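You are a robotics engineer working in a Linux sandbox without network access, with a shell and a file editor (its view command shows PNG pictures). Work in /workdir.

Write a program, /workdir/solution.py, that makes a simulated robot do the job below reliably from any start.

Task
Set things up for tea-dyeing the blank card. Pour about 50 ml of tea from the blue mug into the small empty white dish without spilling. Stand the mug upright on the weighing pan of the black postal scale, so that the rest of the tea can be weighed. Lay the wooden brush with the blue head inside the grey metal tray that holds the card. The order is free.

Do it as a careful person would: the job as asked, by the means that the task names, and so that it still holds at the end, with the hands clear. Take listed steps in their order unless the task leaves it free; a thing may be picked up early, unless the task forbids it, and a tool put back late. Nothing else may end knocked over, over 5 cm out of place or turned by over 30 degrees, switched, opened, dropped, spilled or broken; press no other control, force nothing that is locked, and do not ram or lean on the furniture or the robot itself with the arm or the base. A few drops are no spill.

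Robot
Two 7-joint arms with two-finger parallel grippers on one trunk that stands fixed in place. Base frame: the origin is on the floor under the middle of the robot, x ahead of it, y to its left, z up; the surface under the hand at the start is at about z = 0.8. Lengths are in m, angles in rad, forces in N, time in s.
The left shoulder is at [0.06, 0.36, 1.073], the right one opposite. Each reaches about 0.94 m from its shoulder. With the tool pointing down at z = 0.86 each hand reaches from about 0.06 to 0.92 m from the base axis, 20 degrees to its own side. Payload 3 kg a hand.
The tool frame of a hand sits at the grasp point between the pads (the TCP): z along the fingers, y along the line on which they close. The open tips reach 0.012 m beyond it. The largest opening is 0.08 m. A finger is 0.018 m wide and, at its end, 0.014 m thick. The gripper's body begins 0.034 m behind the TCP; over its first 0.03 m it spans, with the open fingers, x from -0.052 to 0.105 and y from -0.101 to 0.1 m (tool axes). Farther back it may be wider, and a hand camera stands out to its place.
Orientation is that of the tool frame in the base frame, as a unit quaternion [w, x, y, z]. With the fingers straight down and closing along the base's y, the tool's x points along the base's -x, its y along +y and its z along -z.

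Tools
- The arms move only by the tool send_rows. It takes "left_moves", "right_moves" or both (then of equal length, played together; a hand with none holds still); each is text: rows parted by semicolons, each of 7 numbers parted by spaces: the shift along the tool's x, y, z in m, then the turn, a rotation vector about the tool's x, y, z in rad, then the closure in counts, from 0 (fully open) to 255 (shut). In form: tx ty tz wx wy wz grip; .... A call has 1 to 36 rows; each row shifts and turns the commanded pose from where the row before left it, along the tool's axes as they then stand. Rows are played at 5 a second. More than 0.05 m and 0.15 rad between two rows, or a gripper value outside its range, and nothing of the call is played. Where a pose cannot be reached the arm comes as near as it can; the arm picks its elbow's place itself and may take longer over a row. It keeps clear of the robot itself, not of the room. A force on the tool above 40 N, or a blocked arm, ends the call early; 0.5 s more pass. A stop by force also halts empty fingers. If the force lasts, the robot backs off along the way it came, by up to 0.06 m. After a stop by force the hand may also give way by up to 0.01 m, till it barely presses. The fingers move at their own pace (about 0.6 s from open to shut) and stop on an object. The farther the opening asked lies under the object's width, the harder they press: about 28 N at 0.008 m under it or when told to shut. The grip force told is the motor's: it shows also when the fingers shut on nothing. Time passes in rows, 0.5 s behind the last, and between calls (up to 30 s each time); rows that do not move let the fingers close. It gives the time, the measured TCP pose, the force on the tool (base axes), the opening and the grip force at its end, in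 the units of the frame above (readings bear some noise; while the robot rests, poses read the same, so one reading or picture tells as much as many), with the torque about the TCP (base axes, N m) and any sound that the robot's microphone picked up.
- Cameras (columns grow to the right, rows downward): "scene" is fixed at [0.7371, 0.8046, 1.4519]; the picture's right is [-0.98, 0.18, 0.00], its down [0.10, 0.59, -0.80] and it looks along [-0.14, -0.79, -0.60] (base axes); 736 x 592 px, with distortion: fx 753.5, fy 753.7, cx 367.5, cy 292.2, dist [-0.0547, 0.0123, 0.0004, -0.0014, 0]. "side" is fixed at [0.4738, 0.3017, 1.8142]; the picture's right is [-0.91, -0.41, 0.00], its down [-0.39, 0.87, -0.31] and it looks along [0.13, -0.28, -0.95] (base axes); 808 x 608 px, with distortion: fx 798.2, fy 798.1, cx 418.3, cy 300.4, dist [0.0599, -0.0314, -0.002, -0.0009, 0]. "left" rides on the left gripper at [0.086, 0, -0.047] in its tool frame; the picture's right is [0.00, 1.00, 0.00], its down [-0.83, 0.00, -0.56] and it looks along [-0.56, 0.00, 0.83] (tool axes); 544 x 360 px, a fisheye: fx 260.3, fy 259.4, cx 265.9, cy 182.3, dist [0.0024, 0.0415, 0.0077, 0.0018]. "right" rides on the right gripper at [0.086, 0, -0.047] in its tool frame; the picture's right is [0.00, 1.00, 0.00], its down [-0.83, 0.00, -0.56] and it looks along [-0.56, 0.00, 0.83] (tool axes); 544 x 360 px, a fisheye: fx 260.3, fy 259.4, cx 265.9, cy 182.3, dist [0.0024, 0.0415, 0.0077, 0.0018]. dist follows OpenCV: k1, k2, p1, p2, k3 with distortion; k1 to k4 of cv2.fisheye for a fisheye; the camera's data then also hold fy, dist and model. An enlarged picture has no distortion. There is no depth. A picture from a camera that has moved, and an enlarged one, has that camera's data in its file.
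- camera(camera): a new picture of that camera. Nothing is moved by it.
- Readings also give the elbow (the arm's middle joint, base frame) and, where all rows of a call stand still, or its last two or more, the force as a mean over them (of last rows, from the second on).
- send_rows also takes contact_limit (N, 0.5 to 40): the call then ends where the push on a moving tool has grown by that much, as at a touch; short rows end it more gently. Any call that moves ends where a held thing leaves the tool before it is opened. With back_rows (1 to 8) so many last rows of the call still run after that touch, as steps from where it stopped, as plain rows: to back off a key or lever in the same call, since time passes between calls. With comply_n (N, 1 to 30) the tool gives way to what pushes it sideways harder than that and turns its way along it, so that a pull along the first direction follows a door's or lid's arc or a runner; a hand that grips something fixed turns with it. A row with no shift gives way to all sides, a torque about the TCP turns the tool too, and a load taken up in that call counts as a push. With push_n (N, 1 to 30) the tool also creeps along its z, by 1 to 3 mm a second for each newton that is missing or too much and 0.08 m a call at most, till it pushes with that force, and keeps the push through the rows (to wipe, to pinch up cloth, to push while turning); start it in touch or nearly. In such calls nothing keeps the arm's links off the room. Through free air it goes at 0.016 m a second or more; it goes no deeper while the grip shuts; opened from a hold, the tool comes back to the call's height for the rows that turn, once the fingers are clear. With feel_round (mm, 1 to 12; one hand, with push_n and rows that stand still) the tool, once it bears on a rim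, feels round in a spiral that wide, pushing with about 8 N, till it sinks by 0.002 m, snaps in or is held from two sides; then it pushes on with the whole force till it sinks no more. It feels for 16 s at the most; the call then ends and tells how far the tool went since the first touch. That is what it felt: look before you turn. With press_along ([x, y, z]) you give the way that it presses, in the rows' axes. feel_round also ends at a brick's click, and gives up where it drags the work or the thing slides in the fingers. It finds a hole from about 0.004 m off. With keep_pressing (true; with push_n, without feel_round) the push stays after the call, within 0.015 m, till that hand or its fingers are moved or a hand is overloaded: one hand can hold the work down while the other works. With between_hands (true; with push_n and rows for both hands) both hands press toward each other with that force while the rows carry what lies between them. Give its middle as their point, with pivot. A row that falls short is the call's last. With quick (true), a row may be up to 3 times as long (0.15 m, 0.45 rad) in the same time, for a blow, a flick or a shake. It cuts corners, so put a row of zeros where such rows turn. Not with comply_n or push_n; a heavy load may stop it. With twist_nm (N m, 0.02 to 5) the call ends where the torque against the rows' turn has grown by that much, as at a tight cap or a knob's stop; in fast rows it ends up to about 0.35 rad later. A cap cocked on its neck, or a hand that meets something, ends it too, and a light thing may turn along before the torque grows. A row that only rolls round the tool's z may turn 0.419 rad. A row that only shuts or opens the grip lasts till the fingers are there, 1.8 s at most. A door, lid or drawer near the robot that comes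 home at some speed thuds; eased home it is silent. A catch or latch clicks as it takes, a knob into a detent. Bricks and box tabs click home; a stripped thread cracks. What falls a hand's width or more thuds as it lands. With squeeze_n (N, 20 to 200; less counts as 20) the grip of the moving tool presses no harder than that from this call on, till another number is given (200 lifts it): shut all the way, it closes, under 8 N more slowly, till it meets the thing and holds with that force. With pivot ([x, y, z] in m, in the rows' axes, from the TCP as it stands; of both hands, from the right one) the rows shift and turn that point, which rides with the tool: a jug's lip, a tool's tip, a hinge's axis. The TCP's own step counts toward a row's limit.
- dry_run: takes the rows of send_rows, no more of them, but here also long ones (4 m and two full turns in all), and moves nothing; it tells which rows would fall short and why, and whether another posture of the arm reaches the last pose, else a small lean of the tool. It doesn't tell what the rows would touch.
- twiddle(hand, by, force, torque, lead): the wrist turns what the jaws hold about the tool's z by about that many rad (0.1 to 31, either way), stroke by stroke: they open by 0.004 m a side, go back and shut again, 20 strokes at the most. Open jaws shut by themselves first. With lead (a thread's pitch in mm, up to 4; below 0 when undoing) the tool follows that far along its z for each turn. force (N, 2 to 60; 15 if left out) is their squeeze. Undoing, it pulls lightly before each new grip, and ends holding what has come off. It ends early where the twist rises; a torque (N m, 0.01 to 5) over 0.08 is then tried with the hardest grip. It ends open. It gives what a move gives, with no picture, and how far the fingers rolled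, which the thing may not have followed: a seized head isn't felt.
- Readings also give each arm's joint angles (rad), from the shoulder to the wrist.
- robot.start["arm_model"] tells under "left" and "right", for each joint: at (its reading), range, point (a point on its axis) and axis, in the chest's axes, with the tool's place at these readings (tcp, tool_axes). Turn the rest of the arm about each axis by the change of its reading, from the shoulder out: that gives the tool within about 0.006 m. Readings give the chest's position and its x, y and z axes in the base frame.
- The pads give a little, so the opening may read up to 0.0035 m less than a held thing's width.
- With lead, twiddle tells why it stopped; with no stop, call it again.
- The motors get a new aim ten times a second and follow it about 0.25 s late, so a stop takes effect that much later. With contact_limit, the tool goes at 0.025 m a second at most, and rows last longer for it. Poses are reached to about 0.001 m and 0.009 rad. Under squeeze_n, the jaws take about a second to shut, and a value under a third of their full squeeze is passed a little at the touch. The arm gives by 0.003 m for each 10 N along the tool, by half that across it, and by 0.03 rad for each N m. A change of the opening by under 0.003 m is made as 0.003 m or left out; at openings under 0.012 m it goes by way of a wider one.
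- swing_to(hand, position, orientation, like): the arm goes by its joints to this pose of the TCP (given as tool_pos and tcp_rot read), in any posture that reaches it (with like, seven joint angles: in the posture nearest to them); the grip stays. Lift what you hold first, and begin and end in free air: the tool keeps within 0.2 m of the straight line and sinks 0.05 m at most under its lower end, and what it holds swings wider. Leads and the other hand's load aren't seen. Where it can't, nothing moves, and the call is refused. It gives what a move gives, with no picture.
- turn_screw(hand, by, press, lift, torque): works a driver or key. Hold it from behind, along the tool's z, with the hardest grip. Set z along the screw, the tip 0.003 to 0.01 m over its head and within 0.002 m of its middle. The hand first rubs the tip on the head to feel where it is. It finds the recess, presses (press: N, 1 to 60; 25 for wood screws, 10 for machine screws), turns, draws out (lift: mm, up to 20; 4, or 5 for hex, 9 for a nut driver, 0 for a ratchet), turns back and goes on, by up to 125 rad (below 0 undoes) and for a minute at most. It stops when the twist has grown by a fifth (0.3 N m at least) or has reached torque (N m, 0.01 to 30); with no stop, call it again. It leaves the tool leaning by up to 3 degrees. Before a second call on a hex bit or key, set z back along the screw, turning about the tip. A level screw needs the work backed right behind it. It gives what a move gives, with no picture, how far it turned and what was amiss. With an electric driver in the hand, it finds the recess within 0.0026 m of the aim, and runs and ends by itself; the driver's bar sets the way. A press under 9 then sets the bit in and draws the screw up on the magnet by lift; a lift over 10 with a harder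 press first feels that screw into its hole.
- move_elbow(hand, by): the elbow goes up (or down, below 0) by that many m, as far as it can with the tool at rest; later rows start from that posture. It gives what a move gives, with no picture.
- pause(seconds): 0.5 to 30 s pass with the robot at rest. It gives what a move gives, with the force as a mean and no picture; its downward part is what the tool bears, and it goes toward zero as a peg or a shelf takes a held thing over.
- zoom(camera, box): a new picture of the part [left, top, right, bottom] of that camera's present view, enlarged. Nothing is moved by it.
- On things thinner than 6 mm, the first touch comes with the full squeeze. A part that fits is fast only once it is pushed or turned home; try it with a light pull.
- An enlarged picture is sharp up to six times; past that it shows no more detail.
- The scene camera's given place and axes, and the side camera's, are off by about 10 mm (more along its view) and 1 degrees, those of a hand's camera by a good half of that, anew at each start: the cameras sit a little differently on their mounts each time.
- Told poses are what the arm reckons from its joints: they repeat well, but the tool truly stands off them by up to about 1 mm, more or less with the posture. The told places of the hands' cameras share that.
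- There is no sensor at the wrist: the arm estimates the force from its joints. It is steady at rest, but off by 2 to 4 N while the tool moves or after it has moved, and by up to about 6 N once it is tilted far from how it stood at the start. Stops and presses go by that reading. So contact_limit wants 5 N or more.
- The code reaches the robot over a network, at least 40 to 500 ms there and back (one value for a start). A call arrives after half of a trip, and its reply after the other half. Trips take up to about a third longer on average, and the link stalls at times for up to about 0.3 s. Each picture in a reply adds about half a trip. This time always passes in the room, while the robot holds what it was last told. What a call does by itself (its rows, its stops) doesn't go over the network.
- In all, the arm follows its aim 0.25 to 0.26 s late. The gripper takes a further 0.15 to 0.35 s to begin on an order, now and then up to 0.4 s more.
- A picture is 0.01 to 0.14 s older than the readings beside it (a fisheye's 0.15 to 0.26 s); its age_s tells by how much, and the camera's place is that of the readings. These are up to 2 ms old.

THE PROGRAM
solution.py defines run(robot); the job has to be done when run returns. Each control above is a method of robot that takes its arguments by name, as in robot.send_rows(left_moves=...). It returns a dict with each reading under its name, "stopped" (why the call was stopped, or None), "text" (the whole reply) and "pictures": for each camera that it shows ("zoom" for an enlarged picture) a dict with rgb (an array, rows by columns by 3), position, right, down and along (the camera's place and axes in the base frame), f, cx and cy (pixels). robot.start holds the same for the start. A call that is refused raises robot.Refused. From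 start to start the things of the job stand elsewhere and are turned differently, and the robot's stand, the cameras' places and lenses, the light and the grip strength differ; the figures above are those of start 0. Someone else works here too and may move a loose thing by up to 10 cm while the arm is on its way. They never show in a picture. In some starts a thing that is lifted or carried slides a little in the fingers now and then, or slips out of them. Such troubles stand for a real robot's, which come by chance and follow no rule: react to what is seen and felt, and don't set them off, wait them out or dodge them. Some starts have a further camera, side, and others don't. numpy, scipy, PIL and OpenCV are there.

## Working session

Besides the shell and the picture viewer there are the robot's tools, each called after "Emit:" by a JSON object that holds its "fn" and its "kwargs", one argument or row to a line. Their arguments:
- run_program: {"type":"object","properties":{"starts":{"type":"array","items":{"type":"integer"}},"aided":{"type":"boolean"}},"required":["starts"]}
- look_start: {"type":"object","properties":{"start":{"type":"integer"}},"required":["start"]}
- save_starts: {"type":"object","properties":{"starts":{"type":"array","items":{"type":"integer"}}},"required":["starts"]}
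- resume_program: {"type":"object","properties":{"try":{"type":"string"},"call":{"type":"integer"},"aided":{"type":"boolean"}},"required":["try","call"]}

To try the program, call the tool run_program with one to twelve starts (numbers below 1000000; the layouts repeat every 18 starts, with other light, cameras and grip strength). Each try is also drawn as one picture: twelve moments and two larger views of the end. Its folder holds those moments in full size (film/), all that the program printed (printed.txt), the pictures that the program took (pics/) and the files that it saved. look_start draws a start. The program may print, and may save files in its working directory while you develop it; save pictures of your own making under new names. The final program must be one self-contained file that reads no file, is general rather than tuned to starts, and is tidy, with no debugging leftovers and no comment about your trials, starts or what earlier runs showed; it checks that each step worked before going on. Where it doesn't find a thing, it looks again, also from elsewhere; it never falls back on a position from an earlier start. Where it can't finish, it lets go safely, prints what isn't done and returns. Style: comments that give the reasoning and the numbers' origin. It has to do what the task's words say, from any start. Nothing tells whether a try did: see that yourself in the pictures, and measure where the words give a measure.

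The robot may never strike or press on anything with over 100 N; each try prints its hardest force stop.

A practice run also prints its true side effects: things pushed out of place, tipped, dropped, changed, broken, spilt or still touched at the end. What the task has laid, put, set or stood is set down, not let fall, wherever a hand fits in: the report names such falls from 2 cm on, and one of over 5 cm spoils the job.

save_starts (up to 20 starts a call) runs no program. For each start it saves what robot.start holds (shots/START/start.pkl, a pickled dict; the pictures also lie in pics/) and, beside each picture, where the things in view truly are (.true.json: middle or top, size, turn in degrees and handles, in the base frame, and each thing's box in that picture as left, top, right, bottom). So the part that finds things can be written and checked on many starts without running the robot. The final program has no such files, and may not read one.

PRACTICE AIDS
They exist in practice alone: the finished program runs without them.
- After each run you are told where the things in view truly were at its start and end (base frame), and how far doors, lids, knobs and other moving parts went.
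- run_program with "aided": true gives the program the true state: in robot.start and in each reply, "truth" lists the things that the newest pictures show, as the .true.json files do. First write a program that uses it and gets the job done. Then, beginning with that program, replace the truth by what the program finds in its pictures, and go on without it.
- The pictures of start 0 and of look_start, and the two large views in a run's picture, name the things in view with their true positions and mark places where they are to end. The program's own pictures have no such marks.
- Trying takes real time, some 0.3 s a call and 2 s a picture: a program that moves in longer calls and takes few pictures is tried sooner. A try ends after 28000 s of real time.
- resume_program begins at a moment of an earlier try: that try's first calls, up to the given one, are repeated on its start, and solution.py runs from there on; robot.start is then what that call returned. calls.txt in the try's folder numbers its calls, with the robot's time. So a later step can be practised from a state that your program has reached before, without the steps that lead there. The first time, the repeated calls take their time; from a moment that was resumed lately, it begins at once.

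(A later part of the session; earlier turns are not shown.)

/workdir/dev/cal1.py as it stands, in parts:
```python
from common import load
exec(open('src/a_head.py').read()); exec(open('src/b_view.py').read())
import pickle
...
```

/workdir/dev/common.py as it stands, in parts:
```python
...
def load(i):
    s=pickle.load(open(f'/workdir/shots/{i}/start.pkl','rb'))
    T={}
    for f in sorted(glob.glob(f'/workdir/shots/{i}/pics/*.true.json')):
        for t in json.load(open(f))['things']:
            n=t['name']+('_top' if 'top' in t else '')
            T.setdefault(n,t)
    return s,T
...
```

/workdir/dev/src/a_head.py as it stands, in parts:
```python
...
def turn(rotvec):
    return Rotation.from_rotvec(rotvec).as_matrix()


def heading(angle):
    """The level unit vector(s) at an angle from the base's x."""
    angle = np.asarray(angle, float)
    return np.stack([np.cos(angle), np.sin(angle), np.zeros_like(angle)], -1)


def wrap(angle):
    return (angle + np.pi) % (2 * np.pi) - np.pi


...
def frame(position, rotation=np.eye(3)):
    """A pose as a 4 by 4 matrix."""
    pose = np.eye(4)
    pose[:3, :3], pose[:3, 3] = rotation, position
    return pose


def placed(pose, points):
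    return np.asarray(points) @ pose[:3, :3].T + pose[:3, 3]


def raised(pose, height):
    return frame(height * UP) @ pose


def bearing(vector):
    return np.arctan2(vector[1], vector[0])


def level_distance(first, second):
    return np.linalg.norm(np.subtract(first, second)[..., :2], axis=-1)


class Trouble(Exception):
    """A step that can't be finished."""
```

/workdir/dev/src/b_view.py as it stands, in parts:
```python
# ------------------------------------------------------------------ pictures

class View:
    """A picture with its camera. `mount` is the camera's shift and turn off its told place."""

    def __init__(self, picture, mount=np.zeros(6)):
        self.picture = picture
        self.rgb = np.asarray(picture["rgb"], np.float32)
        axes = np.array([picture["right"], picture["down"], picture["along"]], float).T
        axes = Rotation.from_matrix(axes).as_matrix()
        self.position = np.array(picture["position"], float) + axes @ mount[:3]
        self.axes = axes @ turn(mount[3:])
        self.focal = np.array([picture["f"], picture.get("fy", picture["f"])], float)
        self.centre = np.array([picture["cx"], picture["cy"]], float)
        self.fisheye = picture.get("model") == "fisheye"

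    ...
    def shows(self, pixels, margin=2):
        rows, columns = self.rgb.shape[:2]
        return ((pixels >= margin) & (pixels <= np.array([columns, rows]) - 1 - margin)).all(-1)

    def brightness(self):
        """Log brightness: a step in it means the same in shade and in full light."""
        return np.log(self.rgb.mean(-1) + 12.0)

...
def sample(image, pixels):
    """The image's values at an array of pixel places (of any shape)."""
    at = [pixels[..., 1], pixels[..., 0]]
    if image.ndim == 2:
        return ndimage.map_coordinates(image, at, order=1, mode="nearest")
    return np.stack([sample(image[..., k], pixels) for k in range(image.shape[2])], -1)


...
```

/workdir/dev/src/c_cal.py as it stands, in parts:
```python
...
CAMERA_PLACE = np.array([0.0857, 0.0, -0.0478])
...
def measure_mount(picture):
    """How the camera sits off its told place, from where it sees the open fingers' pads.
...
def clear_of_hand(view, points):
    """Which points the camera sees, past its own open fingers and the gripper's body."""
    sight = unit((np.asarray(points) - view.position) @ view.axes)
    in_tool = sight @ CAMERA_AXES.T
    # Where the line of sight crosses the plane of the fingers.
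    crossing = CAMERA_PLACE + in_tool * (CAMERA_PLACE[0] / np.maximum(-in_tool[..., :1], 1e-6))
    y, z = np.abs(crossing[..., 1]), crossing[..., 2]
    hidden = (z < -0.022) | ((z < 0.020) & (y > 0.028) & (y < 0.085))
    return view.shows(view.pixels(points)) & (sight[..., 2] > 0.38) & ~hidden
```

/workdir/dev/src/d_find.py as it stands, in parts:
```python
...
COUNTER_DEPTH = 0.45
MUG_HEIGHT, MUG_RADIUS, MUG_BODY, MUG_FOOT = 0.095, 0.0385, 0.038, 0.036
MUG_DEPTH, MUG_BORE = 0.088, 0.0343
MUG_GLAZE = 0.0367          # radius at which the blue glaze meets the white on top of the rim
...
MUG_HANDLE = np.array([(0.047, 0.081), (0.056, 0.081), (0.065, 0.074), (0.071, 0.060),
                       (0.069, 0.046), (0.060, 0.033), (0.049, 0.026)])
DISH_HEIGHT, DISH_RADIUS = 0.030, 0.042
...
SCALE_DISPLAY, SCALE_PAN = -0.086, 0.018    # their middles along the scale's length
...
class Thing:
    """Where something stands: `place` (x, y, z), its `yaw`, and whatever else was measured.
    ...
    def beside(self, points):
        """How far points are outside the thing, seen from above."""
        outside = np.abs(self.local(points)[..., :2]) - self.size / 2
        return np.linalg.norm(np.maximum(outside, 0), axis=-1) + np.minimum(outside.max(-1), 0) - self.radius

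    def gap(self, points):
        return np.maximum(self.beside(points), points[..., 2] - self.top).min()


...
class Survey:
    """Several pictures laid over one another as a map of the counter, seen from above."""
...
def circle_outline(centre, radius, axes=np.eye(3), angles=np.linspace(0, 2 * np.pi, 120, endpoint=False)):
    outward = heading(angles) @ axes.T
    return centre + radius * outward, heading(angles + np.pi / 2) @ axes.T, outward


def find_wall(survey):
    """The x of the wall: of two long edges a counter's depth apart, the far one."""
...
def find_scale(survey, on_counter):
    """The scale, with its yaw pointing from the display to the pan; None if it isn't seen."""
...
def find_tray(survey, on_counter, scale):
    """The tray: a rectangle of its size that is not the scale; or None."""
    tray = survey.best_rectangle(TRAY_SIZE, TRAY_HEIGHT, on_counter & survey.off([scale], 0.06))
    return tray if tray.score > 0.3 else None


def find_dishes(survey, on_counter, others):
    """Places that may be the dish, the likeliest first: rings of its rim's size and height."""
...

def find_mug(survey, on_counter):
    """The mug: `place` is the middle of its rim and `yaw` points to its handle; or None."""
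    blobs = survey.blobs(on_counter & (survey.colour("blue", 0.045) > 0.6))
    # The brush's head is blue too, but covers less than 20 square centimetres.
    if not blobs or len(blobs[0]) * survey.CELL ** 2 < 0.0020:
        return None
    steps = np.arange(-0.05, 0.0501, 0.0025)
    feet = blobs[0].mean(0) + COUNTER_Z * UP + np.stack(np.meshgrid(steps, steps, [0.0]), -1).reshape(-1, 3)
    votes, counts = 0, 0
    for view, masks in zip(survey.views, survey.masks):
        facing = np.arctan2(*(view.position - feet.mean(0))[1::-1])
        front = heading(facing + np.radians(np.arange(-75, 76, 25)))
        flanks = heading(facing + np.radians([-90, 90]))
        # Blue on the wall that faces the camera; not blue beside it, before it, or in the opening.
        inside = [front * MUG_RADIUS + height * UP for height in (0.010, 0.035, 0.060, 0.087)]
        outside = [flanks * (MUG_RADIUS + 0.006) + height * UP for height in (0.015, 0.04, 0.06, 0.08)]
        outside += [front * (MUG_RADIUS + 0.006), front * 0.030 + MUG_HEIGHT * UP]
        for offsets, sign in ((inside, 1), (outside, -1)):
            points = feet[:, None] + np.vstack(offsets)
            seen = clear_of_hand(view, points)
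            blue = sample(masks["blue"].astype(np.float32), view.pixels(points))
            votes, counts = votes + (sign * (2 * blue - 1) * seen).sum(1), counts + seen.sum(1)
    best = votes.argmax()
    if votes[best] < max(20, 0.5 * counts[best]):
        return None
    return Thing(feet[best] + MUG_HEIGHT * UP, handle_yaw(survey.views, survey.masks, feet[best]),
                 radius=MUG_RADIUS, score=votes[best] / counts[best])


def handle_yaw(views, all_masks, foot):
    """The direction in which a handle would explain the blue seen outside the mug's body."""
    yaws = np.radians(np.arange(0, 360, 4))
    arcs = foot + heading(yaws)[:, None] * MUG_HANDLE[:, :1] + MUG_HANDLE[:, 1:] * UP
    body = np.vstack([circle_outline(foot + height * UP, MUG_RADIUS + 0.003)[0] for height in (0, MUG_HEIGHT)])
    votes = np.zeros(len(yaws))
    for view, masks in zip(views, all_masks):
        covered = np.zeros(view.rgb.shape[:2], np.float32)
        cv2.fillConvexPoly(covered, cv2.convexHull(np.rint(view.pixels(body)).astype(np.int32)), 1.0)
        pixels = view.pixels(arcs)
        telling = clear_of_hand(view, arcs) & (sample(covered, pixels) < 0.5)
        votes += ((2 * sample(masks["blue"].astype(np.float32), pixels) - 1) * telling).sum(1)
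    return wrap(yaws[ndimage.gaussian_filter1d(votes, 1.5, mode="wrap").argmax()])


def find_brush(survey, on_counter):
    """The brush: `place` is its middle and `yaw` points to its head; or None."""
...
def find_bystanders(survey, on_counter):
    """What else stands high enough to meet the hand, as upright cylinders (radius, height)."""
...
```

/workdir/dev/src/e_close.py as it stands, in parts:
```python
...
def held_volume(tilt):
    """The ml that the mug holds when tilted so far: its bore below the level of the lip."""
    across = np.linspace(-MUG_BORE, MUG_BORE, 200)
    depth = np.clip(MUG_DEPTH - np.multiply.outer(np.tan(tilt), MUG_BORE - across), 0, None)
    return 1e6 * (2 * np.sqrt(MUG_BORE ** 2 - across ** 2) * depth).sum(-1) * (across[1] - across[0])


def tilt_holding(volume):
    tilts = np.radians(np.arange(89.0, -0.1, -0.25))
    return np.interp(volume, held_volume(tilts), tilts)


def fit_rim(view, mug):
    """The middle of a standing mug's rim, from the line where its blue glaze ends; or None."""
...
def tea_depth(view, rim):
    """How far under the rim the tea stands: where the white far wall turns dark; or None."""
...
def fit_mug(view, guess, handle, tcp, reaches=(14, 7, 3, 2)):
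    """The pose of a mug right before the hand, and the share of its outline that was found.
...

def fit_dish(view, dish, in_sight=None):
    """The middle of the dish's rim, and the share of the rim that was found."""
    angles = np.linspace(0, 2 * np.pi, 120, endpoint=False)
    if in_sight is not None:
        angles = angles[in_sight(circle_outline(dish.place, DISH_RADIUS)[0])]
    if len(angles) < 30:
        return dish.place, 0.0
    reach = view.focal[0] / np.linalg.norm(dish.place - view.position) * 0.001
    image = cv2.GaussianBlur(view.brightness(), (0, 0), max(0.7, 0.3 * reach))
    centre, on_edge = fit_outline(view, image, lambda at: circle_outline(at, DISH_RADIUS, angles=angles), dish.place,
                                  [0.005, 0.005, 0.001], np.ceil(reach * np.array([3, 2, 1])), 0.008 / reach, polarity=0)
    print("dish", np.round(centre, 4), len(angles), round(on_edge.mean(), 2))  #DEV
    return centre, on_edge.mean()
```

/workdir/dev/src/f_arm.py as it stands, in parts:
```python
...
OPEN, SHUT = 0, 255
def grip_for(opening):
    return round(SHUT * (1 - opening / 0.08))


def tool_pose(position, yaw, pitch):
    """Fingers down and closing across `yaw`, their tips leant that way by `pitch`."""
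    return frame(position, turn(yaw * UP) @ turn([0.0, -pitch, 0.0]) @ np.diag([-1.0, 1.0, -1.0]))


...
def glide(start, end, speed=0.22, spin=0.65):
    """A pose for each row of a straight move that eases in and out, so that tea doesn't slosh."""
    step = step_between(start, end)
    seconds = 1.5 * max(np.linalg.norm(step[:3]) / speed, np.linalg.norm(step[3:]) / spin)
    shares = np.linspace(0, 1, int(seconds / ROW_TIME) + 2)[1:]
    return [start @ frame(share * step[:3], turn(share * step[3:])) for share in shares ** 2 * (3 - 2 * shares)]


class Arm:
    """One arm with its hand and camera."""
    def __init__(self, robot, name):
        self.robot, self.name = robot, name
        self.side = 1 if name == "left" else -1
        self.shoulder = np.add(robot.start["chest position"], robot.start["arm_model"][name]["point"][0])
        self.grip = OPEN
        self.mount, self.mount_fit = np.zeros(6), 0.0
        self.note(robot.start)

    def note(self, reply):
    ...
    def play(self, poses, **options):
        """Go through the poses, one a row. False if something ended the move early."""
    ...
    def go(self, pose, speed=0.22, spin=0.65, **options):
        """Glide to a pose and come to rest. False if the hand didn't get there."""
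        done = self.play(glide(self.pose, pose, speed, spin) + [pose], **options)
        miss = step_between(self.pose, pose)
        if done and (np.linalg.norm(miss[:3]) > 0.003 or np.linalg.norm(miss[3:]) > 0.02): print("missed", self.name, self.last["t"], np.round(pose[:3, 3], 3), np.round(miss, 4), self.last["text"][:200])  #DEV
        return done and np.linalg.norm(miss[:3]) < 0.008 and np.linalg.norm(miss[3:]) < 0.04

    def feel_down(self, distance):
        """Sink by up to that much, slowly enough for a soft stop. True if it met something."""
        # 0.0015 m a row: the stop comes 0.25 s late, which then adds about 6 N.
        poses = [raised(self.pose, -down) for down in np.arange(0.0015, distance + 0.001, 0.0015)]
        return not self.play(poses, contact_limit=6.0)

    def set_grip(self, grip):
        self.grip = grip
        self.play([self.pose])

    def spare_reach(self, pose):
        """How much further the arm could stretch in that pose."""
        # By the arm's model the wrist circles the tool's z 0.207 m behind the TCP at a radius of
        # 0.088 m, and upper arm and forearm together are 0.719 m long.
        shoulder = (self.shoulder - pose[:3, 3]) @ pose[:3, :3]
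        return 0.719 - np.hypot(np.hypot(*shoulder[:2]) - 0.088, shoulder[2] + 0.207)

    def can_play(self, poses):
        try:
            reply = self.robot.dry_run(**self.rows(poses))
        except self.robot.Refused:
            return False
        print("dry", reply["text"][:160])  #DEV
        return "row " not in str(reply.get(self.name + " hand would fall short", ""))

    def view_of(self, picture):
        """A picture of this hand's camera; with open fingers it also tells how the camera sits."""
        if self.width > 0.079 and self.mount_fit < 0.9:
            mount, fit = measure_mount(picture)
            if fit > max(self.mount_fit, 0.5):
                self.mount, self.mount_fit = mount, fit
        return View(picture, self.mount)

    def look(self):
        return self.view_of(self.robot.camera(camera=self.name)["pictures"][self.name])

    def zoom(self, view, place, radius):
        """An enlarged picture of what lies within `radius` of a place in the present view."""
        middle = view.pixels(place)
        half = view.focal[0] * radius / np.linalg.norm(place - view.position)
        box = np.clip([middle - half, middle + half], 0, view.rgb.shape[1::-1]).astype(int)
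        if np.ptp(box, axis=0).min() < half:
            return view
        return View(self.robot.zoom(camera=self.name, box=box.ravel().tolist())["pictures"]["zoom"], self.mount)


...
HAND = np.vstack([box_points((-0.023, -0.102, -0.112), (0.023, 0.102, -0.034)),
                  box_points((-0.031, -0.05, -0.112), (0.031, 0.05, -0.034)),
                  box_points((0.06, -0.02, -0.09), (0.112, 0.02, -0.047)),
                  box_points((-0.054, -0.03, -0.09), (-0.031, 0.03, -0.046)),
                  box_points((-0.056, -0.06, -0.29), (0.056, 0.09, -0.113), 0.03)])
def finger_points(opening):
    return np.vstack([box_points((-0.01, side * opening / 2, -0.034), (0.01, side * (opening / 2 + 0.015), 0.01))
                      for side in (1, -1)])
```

```bash
cd /workdir/dev/src && python3 - <<'E'
b=open('b_view.py').read()
b=b.replace('''    """A picture with its camera. `mount` is the camera's shift and turn off its told place."""

    def __init__(self, picture, mount=np.zeros(6)):
        self.picture = picture
''','''    """A hand camera's picture. `mount` is the camera's shift and turn off its told place,
    `opening` that of the fingers, and `load` lists clouds of points that block the sight."""

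    def __init__(self, picture, mount=np.zeros(6), opening=0.08, load=()):
        self.picture, self.opening, self.load = picture, opening, load
''')
b=b.replace('''    def brightness(self):''','''    def shadow(self, clouds):
        """An image that is 1 where the convex hulls of these clouds of points cover it."""
        covered = np.zeros(self.rgb.shape[:2], np.float32)
        for points in clouds:
            corners = np.clip(np.rint(self.pixels(points)), -5000, 5000).astype(np.int32)
            cv2.fillConvexPoly(covered, cv2.convexHull(corners), 1.0)
        return covered

    def brightness(self):''')
open('b_view.py','w').write(b)
c=open('c_cal.py').read()
c=c.replace("past its own open fingers and the gripper's body.","past the fingers, the gripper's body and what is held.")
c=c.replace('''    hidden = (z < -0.022) | ((z < 0.020) & (y > 0.028) & (y < 0.085))
    return view.shows(view.pixels(points)) & (sight[..., 2] > 0.38) & ~hidden''','''    hidden = (z < -0.022) | ((z < 0.020) & (y > view.opening / 2 - 0.012) & (y < view.opening / 2 + 0.045))
    pixels = view.pixels(points)
    if view.load:
        hidden |= sample(cv2.dilate(view.shadow(view.load), np.ones((13, 13))), pixels) > 0.5
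    return view.shows(pixels) & (sight[..., 2] > 0.38) & ~hidden''')
open('c_cal.py','w').write(c)
d=open('d_find.py').read()
d=d.replace('''        covered = np.zeros(view.rgb.shape[:2], np.float32)
        cv2.fillConvexPoly(covered, cv2.convexHull(np.rint(view.pixels(body)).astype(np.int32)), 1.0)
''','').replace("sample(covered, pixels)","sample(view.shadow([body]), pixels)")
open('d_find.py','w').write(d)
f=open('f_arm.py').read()
f=f.replace('''        self.grip = OPEN
''','''        self.grip = OPEN
        self.load = []          # what the hand carries, as clouds of points in the tool frame
        self.pitch = 0.0        # the pitch at which the load is upright
''')
f=f.replace("        return View(picture, self.mount)\n","        return View(picture, self.mount, self.width, [placed(self.pose, points) for points in self.load])\n")
f=f.replace('''        return View(self.robot.zoom(camera=self.name, box=box.ravel().tolist())["pictures"]["zoom"], self.mount)''','''        picture = self.robot.zoom(camera=self.name, box=box.ravel().tolist())["pictures"]["zoom"]
        return View(picture, self.mount, view.opening, view.load)''')
open('f_arm.py','w').write(f)
e=open('e_close.py').read()
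e=e.replace('''def fit_dish(view, dish, in_sight=None):''','''def fit_dish(view, dish):''')
e=e.replace('''    if in_sight is not None:
        angles = angles[in_sight(circle_outline(dish.place, DISH_RADIUS)[0])]
''','''    angles = angles[clear_of_hand(view, circle_outline(dish.place, DISH_RADIUS)[0])]
''')
open('e_close.py','w').write(e)
E
cat > g_room.py <<'E'
# ------------------------------------------------------------------ the counter and the ways over it

SHELF_Z, SHELF_DEPTH = 1.43, 0.24
# Where the hands look over the counter from, in turn: x, y (mirrored for the right hand), z, pitch.
LOOKOUTS = [(0.48, 0.17, 1.12, 0.1), (0.58, 0.22, 1.06, -0.15), (0.44, 0.28, 1.04, 0.3), (0.62, 0.15, 1.08, 0.05)]
REST = {"left": (0.38, 0.45, 1.12), "right": (0.38, -0.30, 1.12)}


def penalty(margin, least, ample):
    """0 for an ample margin, rising to 1 at the least one that will do; infinite below that."""
    return np.inf if margin < least else (max(ample - margin, 0.0) / (ample - least)) ** 2


def cheapest(options, poses_of=lambda option: option[2:]):
    """Of (cost, arm, poses ...), the cheapest whose poses the arm really reaches; or None."""
    for option in sorted((one for one in options if np.isfinite(one[0])), key=lambda one: one[0])[:40:3]:
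        if option[1].can_play(poses_of(option)):
            return option
    return None


class Room:
    """What is known about the counter, and the hands' moves and looks above it."""

    def __init__(self, robot):
        self.arms = [Arm(robot, "left"), Arm(robot, "right")]
        self.old_views = [arm.view_of(robot.start["pictures"][arm.name]) for arm in self.arms]
        self.wall = np.inf
        self.scale = self.tray = self.dish = self.mug = self.brush = None
        self.bystanders = []

    def things(self, but=None):
        known = [self.scale, self.tray, self.dish, self.mug, self.brush, *self.bystanders]
        return [thing for thing in known if thing is not None and thing is not but]

    def clearance(self, points, but=None):
        """The least gap between these points and the wall, the shelf or a thing."""
        shelf = np.maximum(SHELF_Z - points[:, 2], self.wall - SHELF_DEPTH - points[:, 0])
        return min(self.wall - points[:, 0].max(), shelf.min(), *(thing.gap(points) for thing in self.things(but)))

    def on_counter(self, survey, near=None):
        """The cells of the counter's top; with `near`, those to which it may have been moved."""
        ahead = survey.cells[..., 0]
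        cells = (ahead < self.wall + 0.004) & (ahead > self.wall - COUNTER_DEPTH)
        return cells if near is None else cells & (level_distance(survey.cells, near.place) < 0.14)

    def travel(self, arm, goal, but=None):
        """Move to a pose: straight if that is clear, else by way of poses higher up and further back."""
        body = np.vstack([HAND, finger_points(arm.width), *arm.load])
        ways = [[goal]] + [[frame(shift) @ arm.pose, frame(shift) @ goal, goal]
                           for shift in ((-0.01, 0, 0.05), (-0.04, 0, 0.10), (-0.14, 0, 0.10))]

        def room_along(way):
            poses = [pose for pair in zip([arm.pose, *way], way) for pose in glide(*pair)]
            return min(self.clearance(placed(pose, body), but) for pose in poses)

        rooms = np.minimum([room_along(way) for way in ways], 0.025)
        # A full mug is carried at about half the speed of an empty hand.
        speed, spin = (0.13, 0.5) if arm.load else (0.22, 0.65)
        if rooms[0] < rooms.max() - 0.003: print("detour", np.round(rooms, 3))  #DEV
        return all(arm.go(pose, speed, spin) for pose in ways[np.argmax(rooms > rooms.max() - 0.003)])

    def rest(self, arm):
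        pose = tool_pose(REST[arm.name], 0.0, 0.1)
        if not arm.load and level_distance(arm.pose[:3, 3], pose[:3, 3]) > 0.02:
            self.travel(arm, pose)

    def make_way(self, arm):
        """Take the other hand out of this one's way."""
        for other in self.arms:
            if other is not arm:
                self.rest(other)

    def survey(self, *wanted):
        """Find all things anew, looking from one place after another till the wanted ones are seen."""
        for x, y, z, pitch in LOOKOUTS:
            # The hand that is further out goes first, so that the two don't meet.
            for arm in sorted(self.arms, key=lambda one: -one.pose[0, 3]):
                self.travel(arm, tool_pose((x, arm.side * y, z), 0.0, arm.pitch if arm.load else pitch))
            views = [arm.look() for arm in self.arms]
            # Earlier pictures fill in what the fingers hide, but mislead if something was moved since.
            for chosen in [views + self.old_views, views][not self.old_views:]:
                self.interpret(Survey(chosen), views)
                if all(getattr(self, name) is not None for name in wanted):
                    self.old_views = []
                    return
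            self.old_views = views
        self.old_views = []
        raise Trouble("not found: " + ", ".join(name for name in wanted if getattr(self, name) is None))

    def interpret(self, survey, views):
        if not np.isfinite(self.wall):
            self.wall = find_wall(survey)
        counter = self.on_counter(survey)
        self.bystanders = find_bystanders(survey, counter) or self.bystanders
        self.scale = find_scale(survey, counter)
        self.tray = find_tray(survey, counter, self.scale)
        self.mug = find_mug(survey, counter)
        self.brush = find_brush(survey, counter)
        self.dish = None
        # Other round things can pass for the white dish on the map, but not in an enlarged picture.
        for dish in find_dishes(survey, counter, [self.scale, self.tray, self.mug]):
            rim = circle_outline(dish.place, DISH_RADIUS)[0]
            arm, view = max(zip(self.arms, views), key=lambda pair: clear_of_hand(pair[1], rim).mean()
                            - level_distance(pair[1].position, dish.place))
            dish.place, found = fit_dish(arm.zoom(view, dish.place, 0.06), dish)
            if found > 0.6:
                self.dish = dish
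                break
        report(self)  #DEV

    def look_at(self, arm, place, height, aside=0.0):
        """A picture from `height` over a place and before it, as steep as the arm's reach allows."""
        options = []
        outward = bearing(place - arm.shoulder)
        body = np.vstack([HAND, finger_points(arm.width), *arm.load])
        for yaw in outward + np.radians(np.arange(-45, 46, 15)):
            for pitch in [arm.pitch] if arm.load else np.arange(0.1, 0.61, 0.1):
                for more in (0.0, 0.04, 0.08):
                    # The place then lies between the picture's edge and the fingertips.
                    slant = max(0.6, pitch + 0.38)
                    eye = place + (height + more) * (UP - np.tan(slant) * heading(yaw)) + aside * heading(yaw + np.pi / 2)
                    pose = tool_pose(eye, yaw, pitch) @ frame(-CAMERA_PLACE)
                    cost = (pitch + 0.3 * abs(yaw - outward / 2) + 10 * more + penalty(arm.spare_reach(pose), 0.005, 0.03)
                            + penalty(self.clearance(placed(pose, body)), 0.012, 0.035))
                    options.append((cost, arm, pose))
        best = cheapest(options)
        if best is None:
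            raise Trouble("there is no place to look from")
        self.travel(arm, best[2])
        return arm.look()

    def find_again(self, arm, name, find, height, aside=0.0):
        """Look at a thing just before it is needed, since someone may have moved it.

        find(survey, cells) gives the thing or None. If it isn't seen from two places close by,
        the whole counter is surveyed. Gives the picture in which it was found, else None.
        """
        thing = getattr(self, name)
        for more, shift in ((0.0, aside), (0.07, aside + 0.05 * arm.side)):
            view = self.look_at(arm, thing.place, height + more, shift)
            survey = Survey([view])
            found = find(survey, self.on_counter(survey, thing))
            print("again", name, None if found is None else (np.round(found.place, 4), round(np.degrees(found.yaw)), round(found.score, 2)))  #DEV
            if found is not None:
                setattr(self, name, found)
                return view
        self.survey(name)
        self.make_way(arm)
        return None


E
cat > h_mug.py <<'E'
# ------------------------------------------------------------------ the tea and the mug

POUR_ML = 50.0
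PINCH_OPENING = 0.033       # leaves 0.014 m to either side of the mug's wall
PINCH_DEPTH = 0.016         # deeper, and the tea would run against the gripper's body
POUR_STEP_ML = 3.5          # a row; slower tea creeps down the mug's wall, faster tea overshoots the dish
POUR_LAG_ML = 12.0          # what then stands above the lip, and stays in the mug when it tips back


def mug_points(handle):
    """The mug's body and its handle, as two clouds of points in the mug's own frame."""
    angles = np.linspace(0, 2 * np.pi, 24, endpoint=False)
    body = np.vstack([MUG_RADIUS * heading(angles) - depth * UP for depth in np.linspace(0, MUG_HEIGHT, 8)])
    arc = heading(handle) * MUG_HANDLE[:, :1] + (MUG_HANDLE[:, 1:] - MUG_HEIGHT) * UP
    return [body, (arc[:, None] + 0.008 * np.vstack([np.eye(3), -np.eye(3)])).reshape(-1, 3)]


def pouring_pose(dish, azimuth, tilt, ahead):
    """The mug tilted toward `azimuth`, its lip `ahead` of the dish's middle and as low as it goes."""
    # Lowest over the dish's rim is the mug's foot or, once that lies outside, its wall.
    over = 0.006 + min(MUG_HEIGHT * np.cos(tilt), (DISH_RADIUS + ahead) / max(np.tan(tilt), 1e-6))
    lip = dish.place + ahead * heading(azimuth) + over * UP
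    return frame(lip, turn(azimuth * UP) @ turn([0.0, tilt, 0.0])) @ frame([-MUG_BODY, 0.0, 0.0])


def pouring_course(volume, amount):
    """(tilt, lip's lead) for each row of a pour, from just short of the first drop back to there."""
    least = volume - amount - POUR_LAG_ML
    rows = max(round((volume - least) / POUR_STEP_ML), 1)
    forth = np.r_[volume + np.array([30.0, 23.0, 15.0, 7.0]), np.linspace(volume, least, rows + 1), least]
    back = least + np.array([6.0, 18.0, 35.0, 54.0, 70.0, 80.0, 84.0])
    # The first trickle clings to the wall and falls short; the full stream falls ahead of the lip.
    leads = np.r_[np.interp(volume - forth, [10.0, 35.0], [0.021, 0.016]), np.full(len(back), 0.015)]
    return list(zip(tilt_holding(np.r_[forth, back]), leads))


class TeaJob:
    """Pours from the mug and stands it on the scale.

    The mug is too wide for the fingers, so they pinch its wall at the rim, and it is poured over
    the opposite side: that way its weight bears on the pads' faces and can't twist it between them.
    """

    def __init__(self, room):
        self.room = room
        self.first_volume = self.volume = None      # ml in the mug, at first and as last seen
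        self.arm = None
        self.held = None        # the mug's pose in the tool frame; its x points to the lip
        self.handle = 0.0       # the handle's direction in the mug's frame
        self.bias = np.eye(4)   # from the mug's pose as fitted to its outline, to its true one
        self.origin = None      # the mug's pose where it was picked up

    def pan(self):
        return self.room.scale.place + SCALE_PAN * heading(self.room.scale.yaw)

    def standing_options(self, arm, held):
        """Ways to stand the mug on the pan, as (cost, arm, tool pose)."""
        options, tool = [], np.linalg.inv(held)
        outward = bearing(self.pan() - arm.shoulder)
        for yaw in outward + np.radians(np.arange(-60, 61, 15)):
            for nearer in (0.0, 0.02):
                rim = self.pan() - nearer * heading(outward) + MUG_HEIGHT * UP
                pose = frame(rim, turn((yaw + arm.side * np.pi / 2) * UP)) @ tool
                cost = 0.3 * abs(yaw - outward) + 30 * nearer + penalty(arm.spare_reach(raised(pose, 0.06)), 0.005, 0.03)
                options.append((cost, arm, pose))
        return options

    def pouring_options(self, arm, held, course):
        """Ways to pour, as (cost, arm, tool poses, azimuth). Across the arm the wrist turns most freely."""
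        options, tool = [], np.linalg.inv(held)
        outward = bearing(self.room.dish.place - arm.shoulder)
        for swing in np.radians([0, -15, 15, -30, 30, -50, 50]):
            azimuth = outward + swing + arm.side * np.pi / 2
            poses = [pouring_pose(self.room.dish, azimuth, *row) @ tool for row in [(0.0, 0.02), course[0], max(course)]]
            cost = abs(swing) + penalty(min(map(arm.spare_reach, poses)), 0.01, 0.04)
            cost += penalty(min(self.room.clearance(placed(pose, HAND), self.room.dish) for pose in poses), 0.005, 0.02)
            options.append((cost, arm, poses, azimuth))
        return options

    def plan_pinch(self, arms):
        """The arm and tool pose from which the mug can be picked up, poured and stood on the pan."""
        room, mug, options = self.room, self.room.mug, []
        course = pouring_course(self.volume or 180.0, POUR_ML)
        freeboard = MUG_DEPTH * (1 - (self.volume or 180.0) / held_volume(0.0))
        hand = np.vstack([HAND, finger_points(PINCH_OPENING)])
        for arm in arms:
            for pitch in np.arange(0.1, 0.56, 0.05):
                # The gripper's body stays off the rim, and the fingertips out of the tea.
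                depth = min(PINCH_DEPTH, (0.034 - MUG_RADIUS * np.sin(pitch)) / np.cos(pitch) - 0.004,
                            max(freeboard - 0.017, 0.008))
                pinch = tool_pose([-MUG_GLAZE, 0.0, -depth], -arm.side * np.pi / 2, pitch)
                held = np.linalg.inv(pinch)
                standing = min(self.standing_options(arm, held), key=lambda one: one[0])
                pouring = min(self.pouring_options(arm, held, course), key=lambda one: one[0])
                for yaw in np.radians(np.arange(-80, 81, 5)):
                    lip = yaw + arm.side * np.pi / 2
                    grasp = frame(mug.place, turn(lip * UP)) @ pinch
                    handle = abs(np.degrees(wrap(mug.yaw - lip)))
                    cost = (standing[0] + pouring[0] + pitch + 0.2 * abs(yaw) + 50 * (PINCH_DEPTH - depth)
                            + penalty(handle, 48, 70) + penalty(180 - handle, 34, 55)
                            + penalty(arm.spare_reach(raised(grasp, 0.06)), 0.003, 0.025))
                    if np.isfinite(cost):
                        cost += penalty(room.clearance(placed(grasp, hand), mug), 0.004, 0.025)
                        options.append((cost, arm, [grasp, raised(grasp, 0.06), *pouring[2], standing[2]], held))
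        best = cheapest(options, lambda option: option[2])
        if best is None:
            raise Trouble("neither hand can take hold of the mug")
        print("pinch", best[1].name, round(best[0], 2), np.round(best[2][0][:3, 3], 3), np.round(best[2][0][:3, 2], 2))  #DEV
        return best[1], best[2][0], best[3]

    def measure(self, arm):
        """Look into the standing mug for its exact place and the ml it holds. False if that fails."""
        room = self.room
        view = room.find_again(arm, "mug", lambda survey, cells: find_mug(survey, cells, room.scale), 0.135)
        if view is None:
            return False
        close = arm.zoom(view, room.mug.place - 0.01 * UP, 0.06)
        rim = fit_rim(close, room.mug)
        depth = None if rim is None else tea_depth(close, rim)
        if depth is None:
            return False
        room.mug.place[:2] = rim[:2]
        self.volume = held_volume(0.0) * (1 - depth / MUG_DEPTH)
        self.first_volume = self.first_volume or self.volume
        print("volume", round(self.volume, 1))  #DEV
        return True

    def pick_up(self):
        room = self.room
        for _ in range(6):
            arm = self.plan_pinch(room.arms)[0]
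            room.make_way(arm)
            if self.measure(arm) and self.try_pinch(*self.plan_pinch(room.arms)):
                return
        raise Trouble("the mug could not be picked up")

    def try_pinch(self, arm, grasp, held):
        room, mug = self.room, self.room.mug
        room.make_way(arm)
        standing = grasp @ held
        self.handle = wrap(mug.yaw - bearing(standing[:3, 0]))
        above = raised(grasp, 0.045)
        arm.grip = grip_for(PINCH_OPENING)
        in_place = room.travel(arm, above)
        # The mug must still be there before the fingers go in, and again before they close.
        for goal in (grasp, None):
            seen, found = fit_mug(arm.look(), standing, self.handle, arm.pose[:3, 3])
            in_place = in_place and found > 0.5 and level_distance(seen[:3, 3], standing[:3, 3]) < 0.006
            if in_place and goal is not None:
                in_place = arm.go(goal, contact_limit=8.0)
            if not in_place:
                break
        if in_place:
            self.bias = np.linalg.inv(seen) @ standing
            arm.set_grip(SHUT)
            # The wall is 0.004 m thick, and the flat pads bridge its curve.
            in_place = 0.002 < arm.width < 0.010
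            print("pinched", arm.width)  #DEV
        if in_place:
            self.arm, self.origin, room.mug = arm, standing, None
            self.held = np.linalg.inv(arm.pose) @ standing
            arm.load = [placed(self.held, points) for points in mug_points(self.handle)]
            arm.pitch = np.arccos(-grasp[2, 2])
            if arm.go(raised(grasp, 0.06), speed=0.06) and self.still_held():
                return True
            self.set_down(standing)
            return False
        arm.set_grip(grip_for(PINCH_OPENING))
        arm.go(raised(above, 0.02))
        arm.set_grip(OPEN)
        return False

    def still_held(self, view=None):
        """Measure how the mug hangs in the fingers now. False if it needs a new grip."""
        arm = self.arm
        if arm.width < 0.002:
            return False
        guess = arm.pose @ self.held @ np.linalg.inv(self.bias)
        seen, found = fit_mug(view or arm.look(), guess, self.handle, arm.pose[:3, 3])
        if found < 0.4:
            return False
        self.held = np.linalg.inv(arm.pose) @ seen @ self.bias
        arm.load = [placed(self.held, points) for points in mug_points(self.handle)]
        # How deep the TCP is under the rim.
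        return -np.linalg.inv(self.held)[2, 3] > 0.004

    def pour(self, amount):
        """Pour from the held mug. False, with nothing poured, if the mug or the dish isn't as it must be."""
        room, arm = self.room, self.arm
        course = pouring_course(self.volume, amount)
        for _ in range(3):
            view = room.find_again(arm, "dish", self.find_dish, 0.17, arm.side * 0.08)
            if view is None:
                continue
            best = cheapest(self.pouring_options(arm, self.held, course), lambda option: option[2])
            if best is None or not self.still_held(view):
                return False
            azimuth = best[3]

            def tool(tilt, lead, higher=0.0):
                return raised(pouring_pose(room.dish, azimuth, tilt, lead), higher) @ np.linalg.inv(self.held)

            def tip(first, last, higher):
                shares = np.linspace(0, 1, int(abs(last - first) / 0.04) + 2)
                return [tool(first + (last - first) * share, course[0][1], higher) for share in shares ** 2 * (3 - 2 * shares)]

            ready = course[0][0]
            room.travel(arm, tool(0.0, course[0][1], 0.015))
            arm.play(tip(0.0, ready, 0.015))
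            # Tilted, the hand's camera sees mug and dish at once: the last look before the tea runs.
            view = arm.look()
            firm = self.still_held(view)
            middle, found = fit_dish(view, room.dish)
            aimed = firm and found > 0.5 and level_distance(middle, room.dish.place) < 0.006
            if aimed:
                room.dish.place[:2] = middle[:2]
                aimed = arm.go(tool(*course[0]), speed=0.05)
            if aimed:
                print("pour", arm.last["t"], np.round(np.degrees([course[4][0], max(course)[0]]), 1))  #DEV
                dev_before_pour(self)  #DEV
                arm.play([tool(*row) for row in course[1:]])
                ready = course[-1][0]
                dev_after_pour(self)  #DEV
            arm.play(glide(arm.pose, tool(ready, course[0][1], 0.015), 0.05) + tip(ready, 0.0, 0.015))
            if aimed or not firm:
                return aimed
        return False

    def find_dish(self, survey, cells):
        for dish in find_dishes(survey, cells, [])[:2]:
            view = survey.views[0]
            dish.place, found = fit_dish(self.arm.zoom(view, dish.place, 0.06), dish)
            if found > 0.6:
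                return dish
        return None

    def stand_on_scale(self):
        room, arm = self.room, self.arm
        for _ in range(3):
            view = room.find_again(arm, "scale", find_scale, 0.25, arm.side * 0.06)
            if view is None:
                continue
            self.still_held(view)
            best = cheapest(self.standing_options(arm, self.held))
            if best is not None and self.set_down(best[2] @ self.held):
                return
        raise Trouble("the mug could not be stood on the scale")

    def set_down(self, standing):
        """Stand the mug in that pose and let go. False, with the mug still held, if nothing bears it there."""
        room, arm = self.room, self.arm
        if arm.width > 0.002:
            room.travel(arm, raised(standing, 0.03) @ np.linalg.inv(self.held))
            self.still_held()
            goal = standing @ np.linalg.inv(self.held)
            clear = arm.go(raised(goal, 0.006), contact_limit=8.0)
            borne = clear and arm.feel_down(0.018)
            print("set", np.round(arm.pose[:3, 3] - goal[:3, 3], 4), arm.last[arm.name + "_wrist_force"])  #DEV
            if not borne:
                arm.go(raised(goal, 0.04), speed=0.06)
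                return False
        room.mug = Thing(standing[:3, 3], bearing(standing[:3, 0]) + self.handle, radius=MUG_RADIUS)
        arm.set_grip(grip_for(PINCH_OPENING))
        arm.load, self.held = [], None
        arm.go(raised(arm.pose, 0.06), speed=0.1)
        arm.set_grip(OPEN)
        return True

    def on_pan(self):
        return level_distance(self.room.mug.place, self.pan()) < 0.035

    def do(self):
        self.room.survey("mug", "dish", "scale")
        amount = POUR_ML
        for _ in range(4):
            self.pick_up()
            dev_weigh(self)  #DEV
            if amount and self.pour(amount):
                amount = 0.0
            self.stand_on_scale()
            if not any(self.measure(self.arm) for _ in range(2)):
                raise Trouble("the mug is not seen on the scale")
            dev_display(self)  #DEV
            missing = POUR_ML - (self.first_volume - self.volume)
            print("poured", round(POUR_ML - missing, 1))  #DEV
            amount = missing if missing > 12.0 else 0.0
            if not amount and self.on_pan():
                return
        raise Trouble(f"{POUR_ML - missing:.0f} ml of tea are poured")


E
cat > z_dev.py <<'E'
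DEVOPT = {}
TRUTH = {}
def report(room):
    def f(t): return None if t is None else '(%.3f %.3f %.0f)' % (*t.place[:2], np.degrees(t.yaw))
    print('wall %.3f' % room.wall, *[n + ' ' + str(f(getattr(room, n))) for n in ('scale', 'tray', 'dish', 'mug', 'brush')], [f(b) for b in room.bystanders])
def dev_before_pour(job): pass
def dev_after_pour(job): pass
def dev_display(job):
    arm, room = job.arm, job.room
    d = room.scale.place + SCALE_DISPLAY * heading(room.scale.yaw)
    view = room.look_at(arm, d, 0.2)
    arm.zoom(view, (d + room.dish.place) / 2, 0.15)
def dev_weigh(job):
    if DEVOPT.get('weigh') and not getattr(job, 'weighed', False):
        job.weighed = True
        job.stand_on_scale(); job.measure(job.arm); dev_display(job)
        job.pick_up()
E
cat > i_run.py <<'E'
def run(robot):
    np.set_printoptions(suppress=True, linewidth=200)  #DEV
    room = Room(robot)
    try:
        TeaJob(room).do()
    except Trouble as trouble:
        print("Not done:", trouble)
    for arm in room.arms:
        room.rest(arm)
E
python3 - <<'E'
d=open('d_find.py').read()
d=d.replace("def find_mug(survey, on_counter):","def find_mug(survey, on_counter, scale):")
d=d.replace('''    votes, counts = 0, 0
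''','''    if scale is not None:
        feet[scale.beside(feet) < 0, 2] = scale.top
    votes, counts = 0, 0
''')
open('d_find.py','w').write(d)
g=open('g_room.py').read()
g=g.replace("self.mug = find_mug(survey, counter)","self.mug = find_mug(survey, counter, self.scale)")
open('g_room.py','w').write(g)
E
cat > ../build.sh <<'E'
#!/bin/bash
# build.sh [final] [extra python line]
cd /workdir/dev/src
if [ "$1" = final ]; then cat [a-y]_*.py | grep -v '#DEV' > /workdir/solution.py
else cat [a-z]_*.py > /workdir/solution.py; echo "$1" >> /workdir/solution.py; fi
python3 -m pyflakes /workdir/solution.py 2>/dev/null; python3 -c "import ast;ast.parse(open('/workdir/solution.py').read())"; wc -l /workdir/solution.py
E
chmod +x ../build.sh; ../build.sh "DEVOPT['weigh']=True"
```

```text
1215 /workdir/solution.py
```

Emit:
{"fn": "run_program", "kwargs": {
  "starts": [1]
}}

```text
start 1: the program ran to its end; ended at 33 s after 37 calls; force stops 0; side effects: none; picture: runs/011_start1/film.png
truly, at the start (base frame, m): mug middle [0.811, 0.073, 0.847], turned 141.0 degrees; dye dish middle [0.547, 0.121, 0.815], turned -163.0 degrees; postal scale pan top [0.578, 0.276, 0.818], turned -90.0 degrees; paste brush middle [0.77, -0.126, 0.806], turned -97.0 degrees; dyeing tray top [0.569, -0.109, 0.802], turned -97.0 degrees; spray bottle trigger middle [0.78, -0.264, 0.98], turned to -0.0 degrees (shut 0.0, open 20.0); postal scale tare button middle [0.474, 0.221, 0.819], slid to -0.0 (shut 0.0, open 0.002); sponge middle [0.54, -0.35, 0.816]; dyeing tray middle [0.569, -0.109, 0.807], turned -97.0 degrees; blank dyeing card middle [0.569, -0.109, 0.802], turned -94.0 degrees; postal scale middle [0.56, 0.276, 0.809], turned -90.0 degrees; spray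 bottle middle [0.78, -0.295, 0.912], turned -90.0 degrees; wax pellet middle [0.579, 0.401, 0.805], turned -39.0 degrees; wax pellet middle [0.601, 0.404, 0.805], turned 29.0 degrees; wax pellet middle [0.581, 0.423, 0.805], turned -56.0 degrees; wax pellet middle [0.619, 0.406, 0.805], turned 97.0 degrees
truly, at the end (base frame, m): mug middle [0.811, 0.073, 0.847], turned 141.0 degrees; dye dish middle [0.547, 0.121, 0.815], turned -163.0 degrees; postal scale pan top [0.578, 0.276, 0.818], turned -90.0 degrees; paste brush middle [0.77, -0.126, 0.806], turned -97.0 degrees; dyeing tray top [0.569, -0.109, 0.802], turned -97.0 degrees; bee seal die middle [0.5, 0.51, 0.844], turned -90.0 degrees; sponge middle [0.54, -0.35, 0.816]; wax pellet middle [0.581, 0.423, 0.805], turned -56.0 degrees; wax pellet middle [0.579, 0.401, 0.805], turned -39.0 degrees; stone tile middle [0.51, 0.62, 0.804], turned -90.0 degrees; wax pellet middle [0.597, 0.454, 0.805], turned -22.0 degrees; wax pellet middle [0.597, 0.439, 0.805], turned -5.0 degrees; wax pellet middle [0.599, 0.424, 0.805], turned 12.0 degrees; wax pellet tray middle [0.6, 0.43, 0.806], turned -90.0 degrees; wax pellet middle [0.601, 0.404, 0.805], turned 29.0 degrees; postal scale tare button middle [0.474, 0.221, 0.819], slid to -0.0 (shut 0.0, open 0.002)
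truly, parts that move: spray bottle trigger turns from 0 (shut) to 20 (open) degrees: -0 at the start, -0 to -0 on the way, -0 at the end; postal scale tare button slides from 0 (shut) to 2 (open) mm: -0 at the start, -0 to -0 on the way, -0 at the end
dish [0.5472 0.1214 0.8275] 120 0.7
wall 0.894 scale (0.560 0.274 0) tray (0.568 -0.108 84) dish (0.547 0.121 0) mug (0.830 0.066 148) brush (0.773 -0.120 -96) ['(0.831 -0.344 0)', '(0.541 -0.352 0)']
dry every row is in reach
pinch left 0.3 [0.82  0.031 0.879] [ 0.24 -0.06 -0.97]
dry every row is in reach
again mug (array([0.827 , 0.0612, 0.895 ]), 140, np.float64(0.75))
rim [0.8213 0.0613 0.9022] 0.82
dry every row is in reach
pinch left 0.32 [0.814 0.027 0.879] [ 0.23 -0.08 -0.97]
dry every row is in reach
again mug (array([0.8271, 0.0607, 0.895 ]), 140, np.float64(0.73))
rim [0.8212 0.0614 0.9025] 0.82
dry every row is in reach
pinch left 0.32 [0.815 0.026 0.879] [ 0.23 -0.08 -0.97]
dry every row is in reach
again mug (array([0.8272, 0.0611, 0.895 ]), 144, np.float64(0.74))
rim [0.821  0.0615 0.9023] 0.83
dry every row is in reach
pinch left 0.3 [0.818 0.026 0.879] [ 0.24 -0.06 -0.97]
dry every row is in reach
again mug (array([0.8269, 0.0606, 0.895 ]), 140, np.float64(0.76))
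rim [0.8211 0.0613 0.9023] 0.83
dry every row is in reach
pinch left 0.32 [0.814 0.026 0.879] [ 0.23 -0.08 -0.97]
dry every row is in reach
again mug (array([0.8267, 0.0608, 0.895 ]), 144, np.float64(0.76))
rim [0.8211 0.0614 0.9022] 0.81
dry every row is in reach
pinch left 0.3 [0.817 0.025 0.879] [ 0.24 -0.06 -0.97]
dry every row is in reach
again mug (array([0.8268, 0.0605, 0.895 ]), 144, np.float64(0.74))
rim [0.821  0.0613 0.9023] 0.85
Not done: the mug could not be picked up
```

```bash
cd /workdir/dev; cat > lib.py <<'E'
import glob, json, os, re, sys, pickle
for _f in sorted(glob.glob('/workdir/dev/src/[a-z]_*.py')): exec(open(_f).read())
np.set_printoptions(precision=4, suppress=True, linewidth=200)
def pic(f):
    f=f[:-4] if f.endswith('.png') else f
    p=json.load(open(f+'.json')); p['rgb']=cv2.imread(f+'.png')[...,::-1].copy()
    return p
def rundir(n): return glob.glob('/workdir/runs/%03d_*'%n)[0]
def pics(n): return sorted(glob.glob(rundir(n)+'/pics/*.png'))
def mount(n,h): return measure_mount(pic(rundir(n)+'/pics/000_'+h))[0]
def draw(view,outlines,gain=1.0,scale=1):
    im=np.clip(view.rgb*gain,0,255).astype(np.uint8)[...,::-1].copy()
    im=cv2.resize(im,None,fx=scale,fy=scale,interpolation=cv2.INTER_CUBIC)
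    for pts,c in zip(outlines,[(0,0,255),(0,255,0),(0,255,255),(255,0,255)]):
        for u in (view.pixels(pts)+0.5)*scale-0.5: cv2.circle(im,tuple(np.rint(u*16).astype(int)),12,c,-1,cv2.LINE_AA,4)
    return im
E
python3 - <<'E'
from lib import *
print([os.path.basename(p) for p in pics(11)][:12])
P=pics(11)
for p in P[:10]:
    if 'left' in p: print(os.path.basename(p), measure_mount(pic(p)))
m=mount(11,'left')
z=[p for p in P if 'zoom' in p][1]
v=View(pic(z),m); print(v.position)
true=np.array([0.811+0.019*0.777,0.073-0.019*0.629,0.895])
c=fit_rim(v,Thing(true))
cv2.imwrite('m.png',draw(v,[circle_outline(true,MUG_GLAZE)[0],circle_outline([0.8211,0.0613,0.9023],MUG_GLAZE)[0]],1.5,1.6))
E
```

```text
['000_left.png', '000_right.png', '000_scene.png', '000_side.png', '003_left.png', '004_right.png', '005_zoom.png', '012_left.png', '013_zoom.png', '017_left.png', '018_zoom.png', '022_left.png']
000_left.png (array([-0.0023,  0.0029, -0.0056, -0.0018,  0.002 ,  0.0032]), np.float64(0.8833333333333333))
003_left.png (array([-0.0023,  0.0029, -0.0056, -0.0018,  0.0021,  0.0029]), np.float64(0.8833333333333333))
012_left.png (array([-0.0024,  0.0028, -0.0055, -0.0025,  0.0022,  0.0022]), np.float64(0.9))
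017_left.png (array([-0.0023,  0.0027, -0.0055, -0.0027,  0.002 ,  0.0024]), np.float64(0.9166666666666666))
[0.7182 0.0752 1.0345]
rim [0.8213 0.0614 0.9023] 0.82
```

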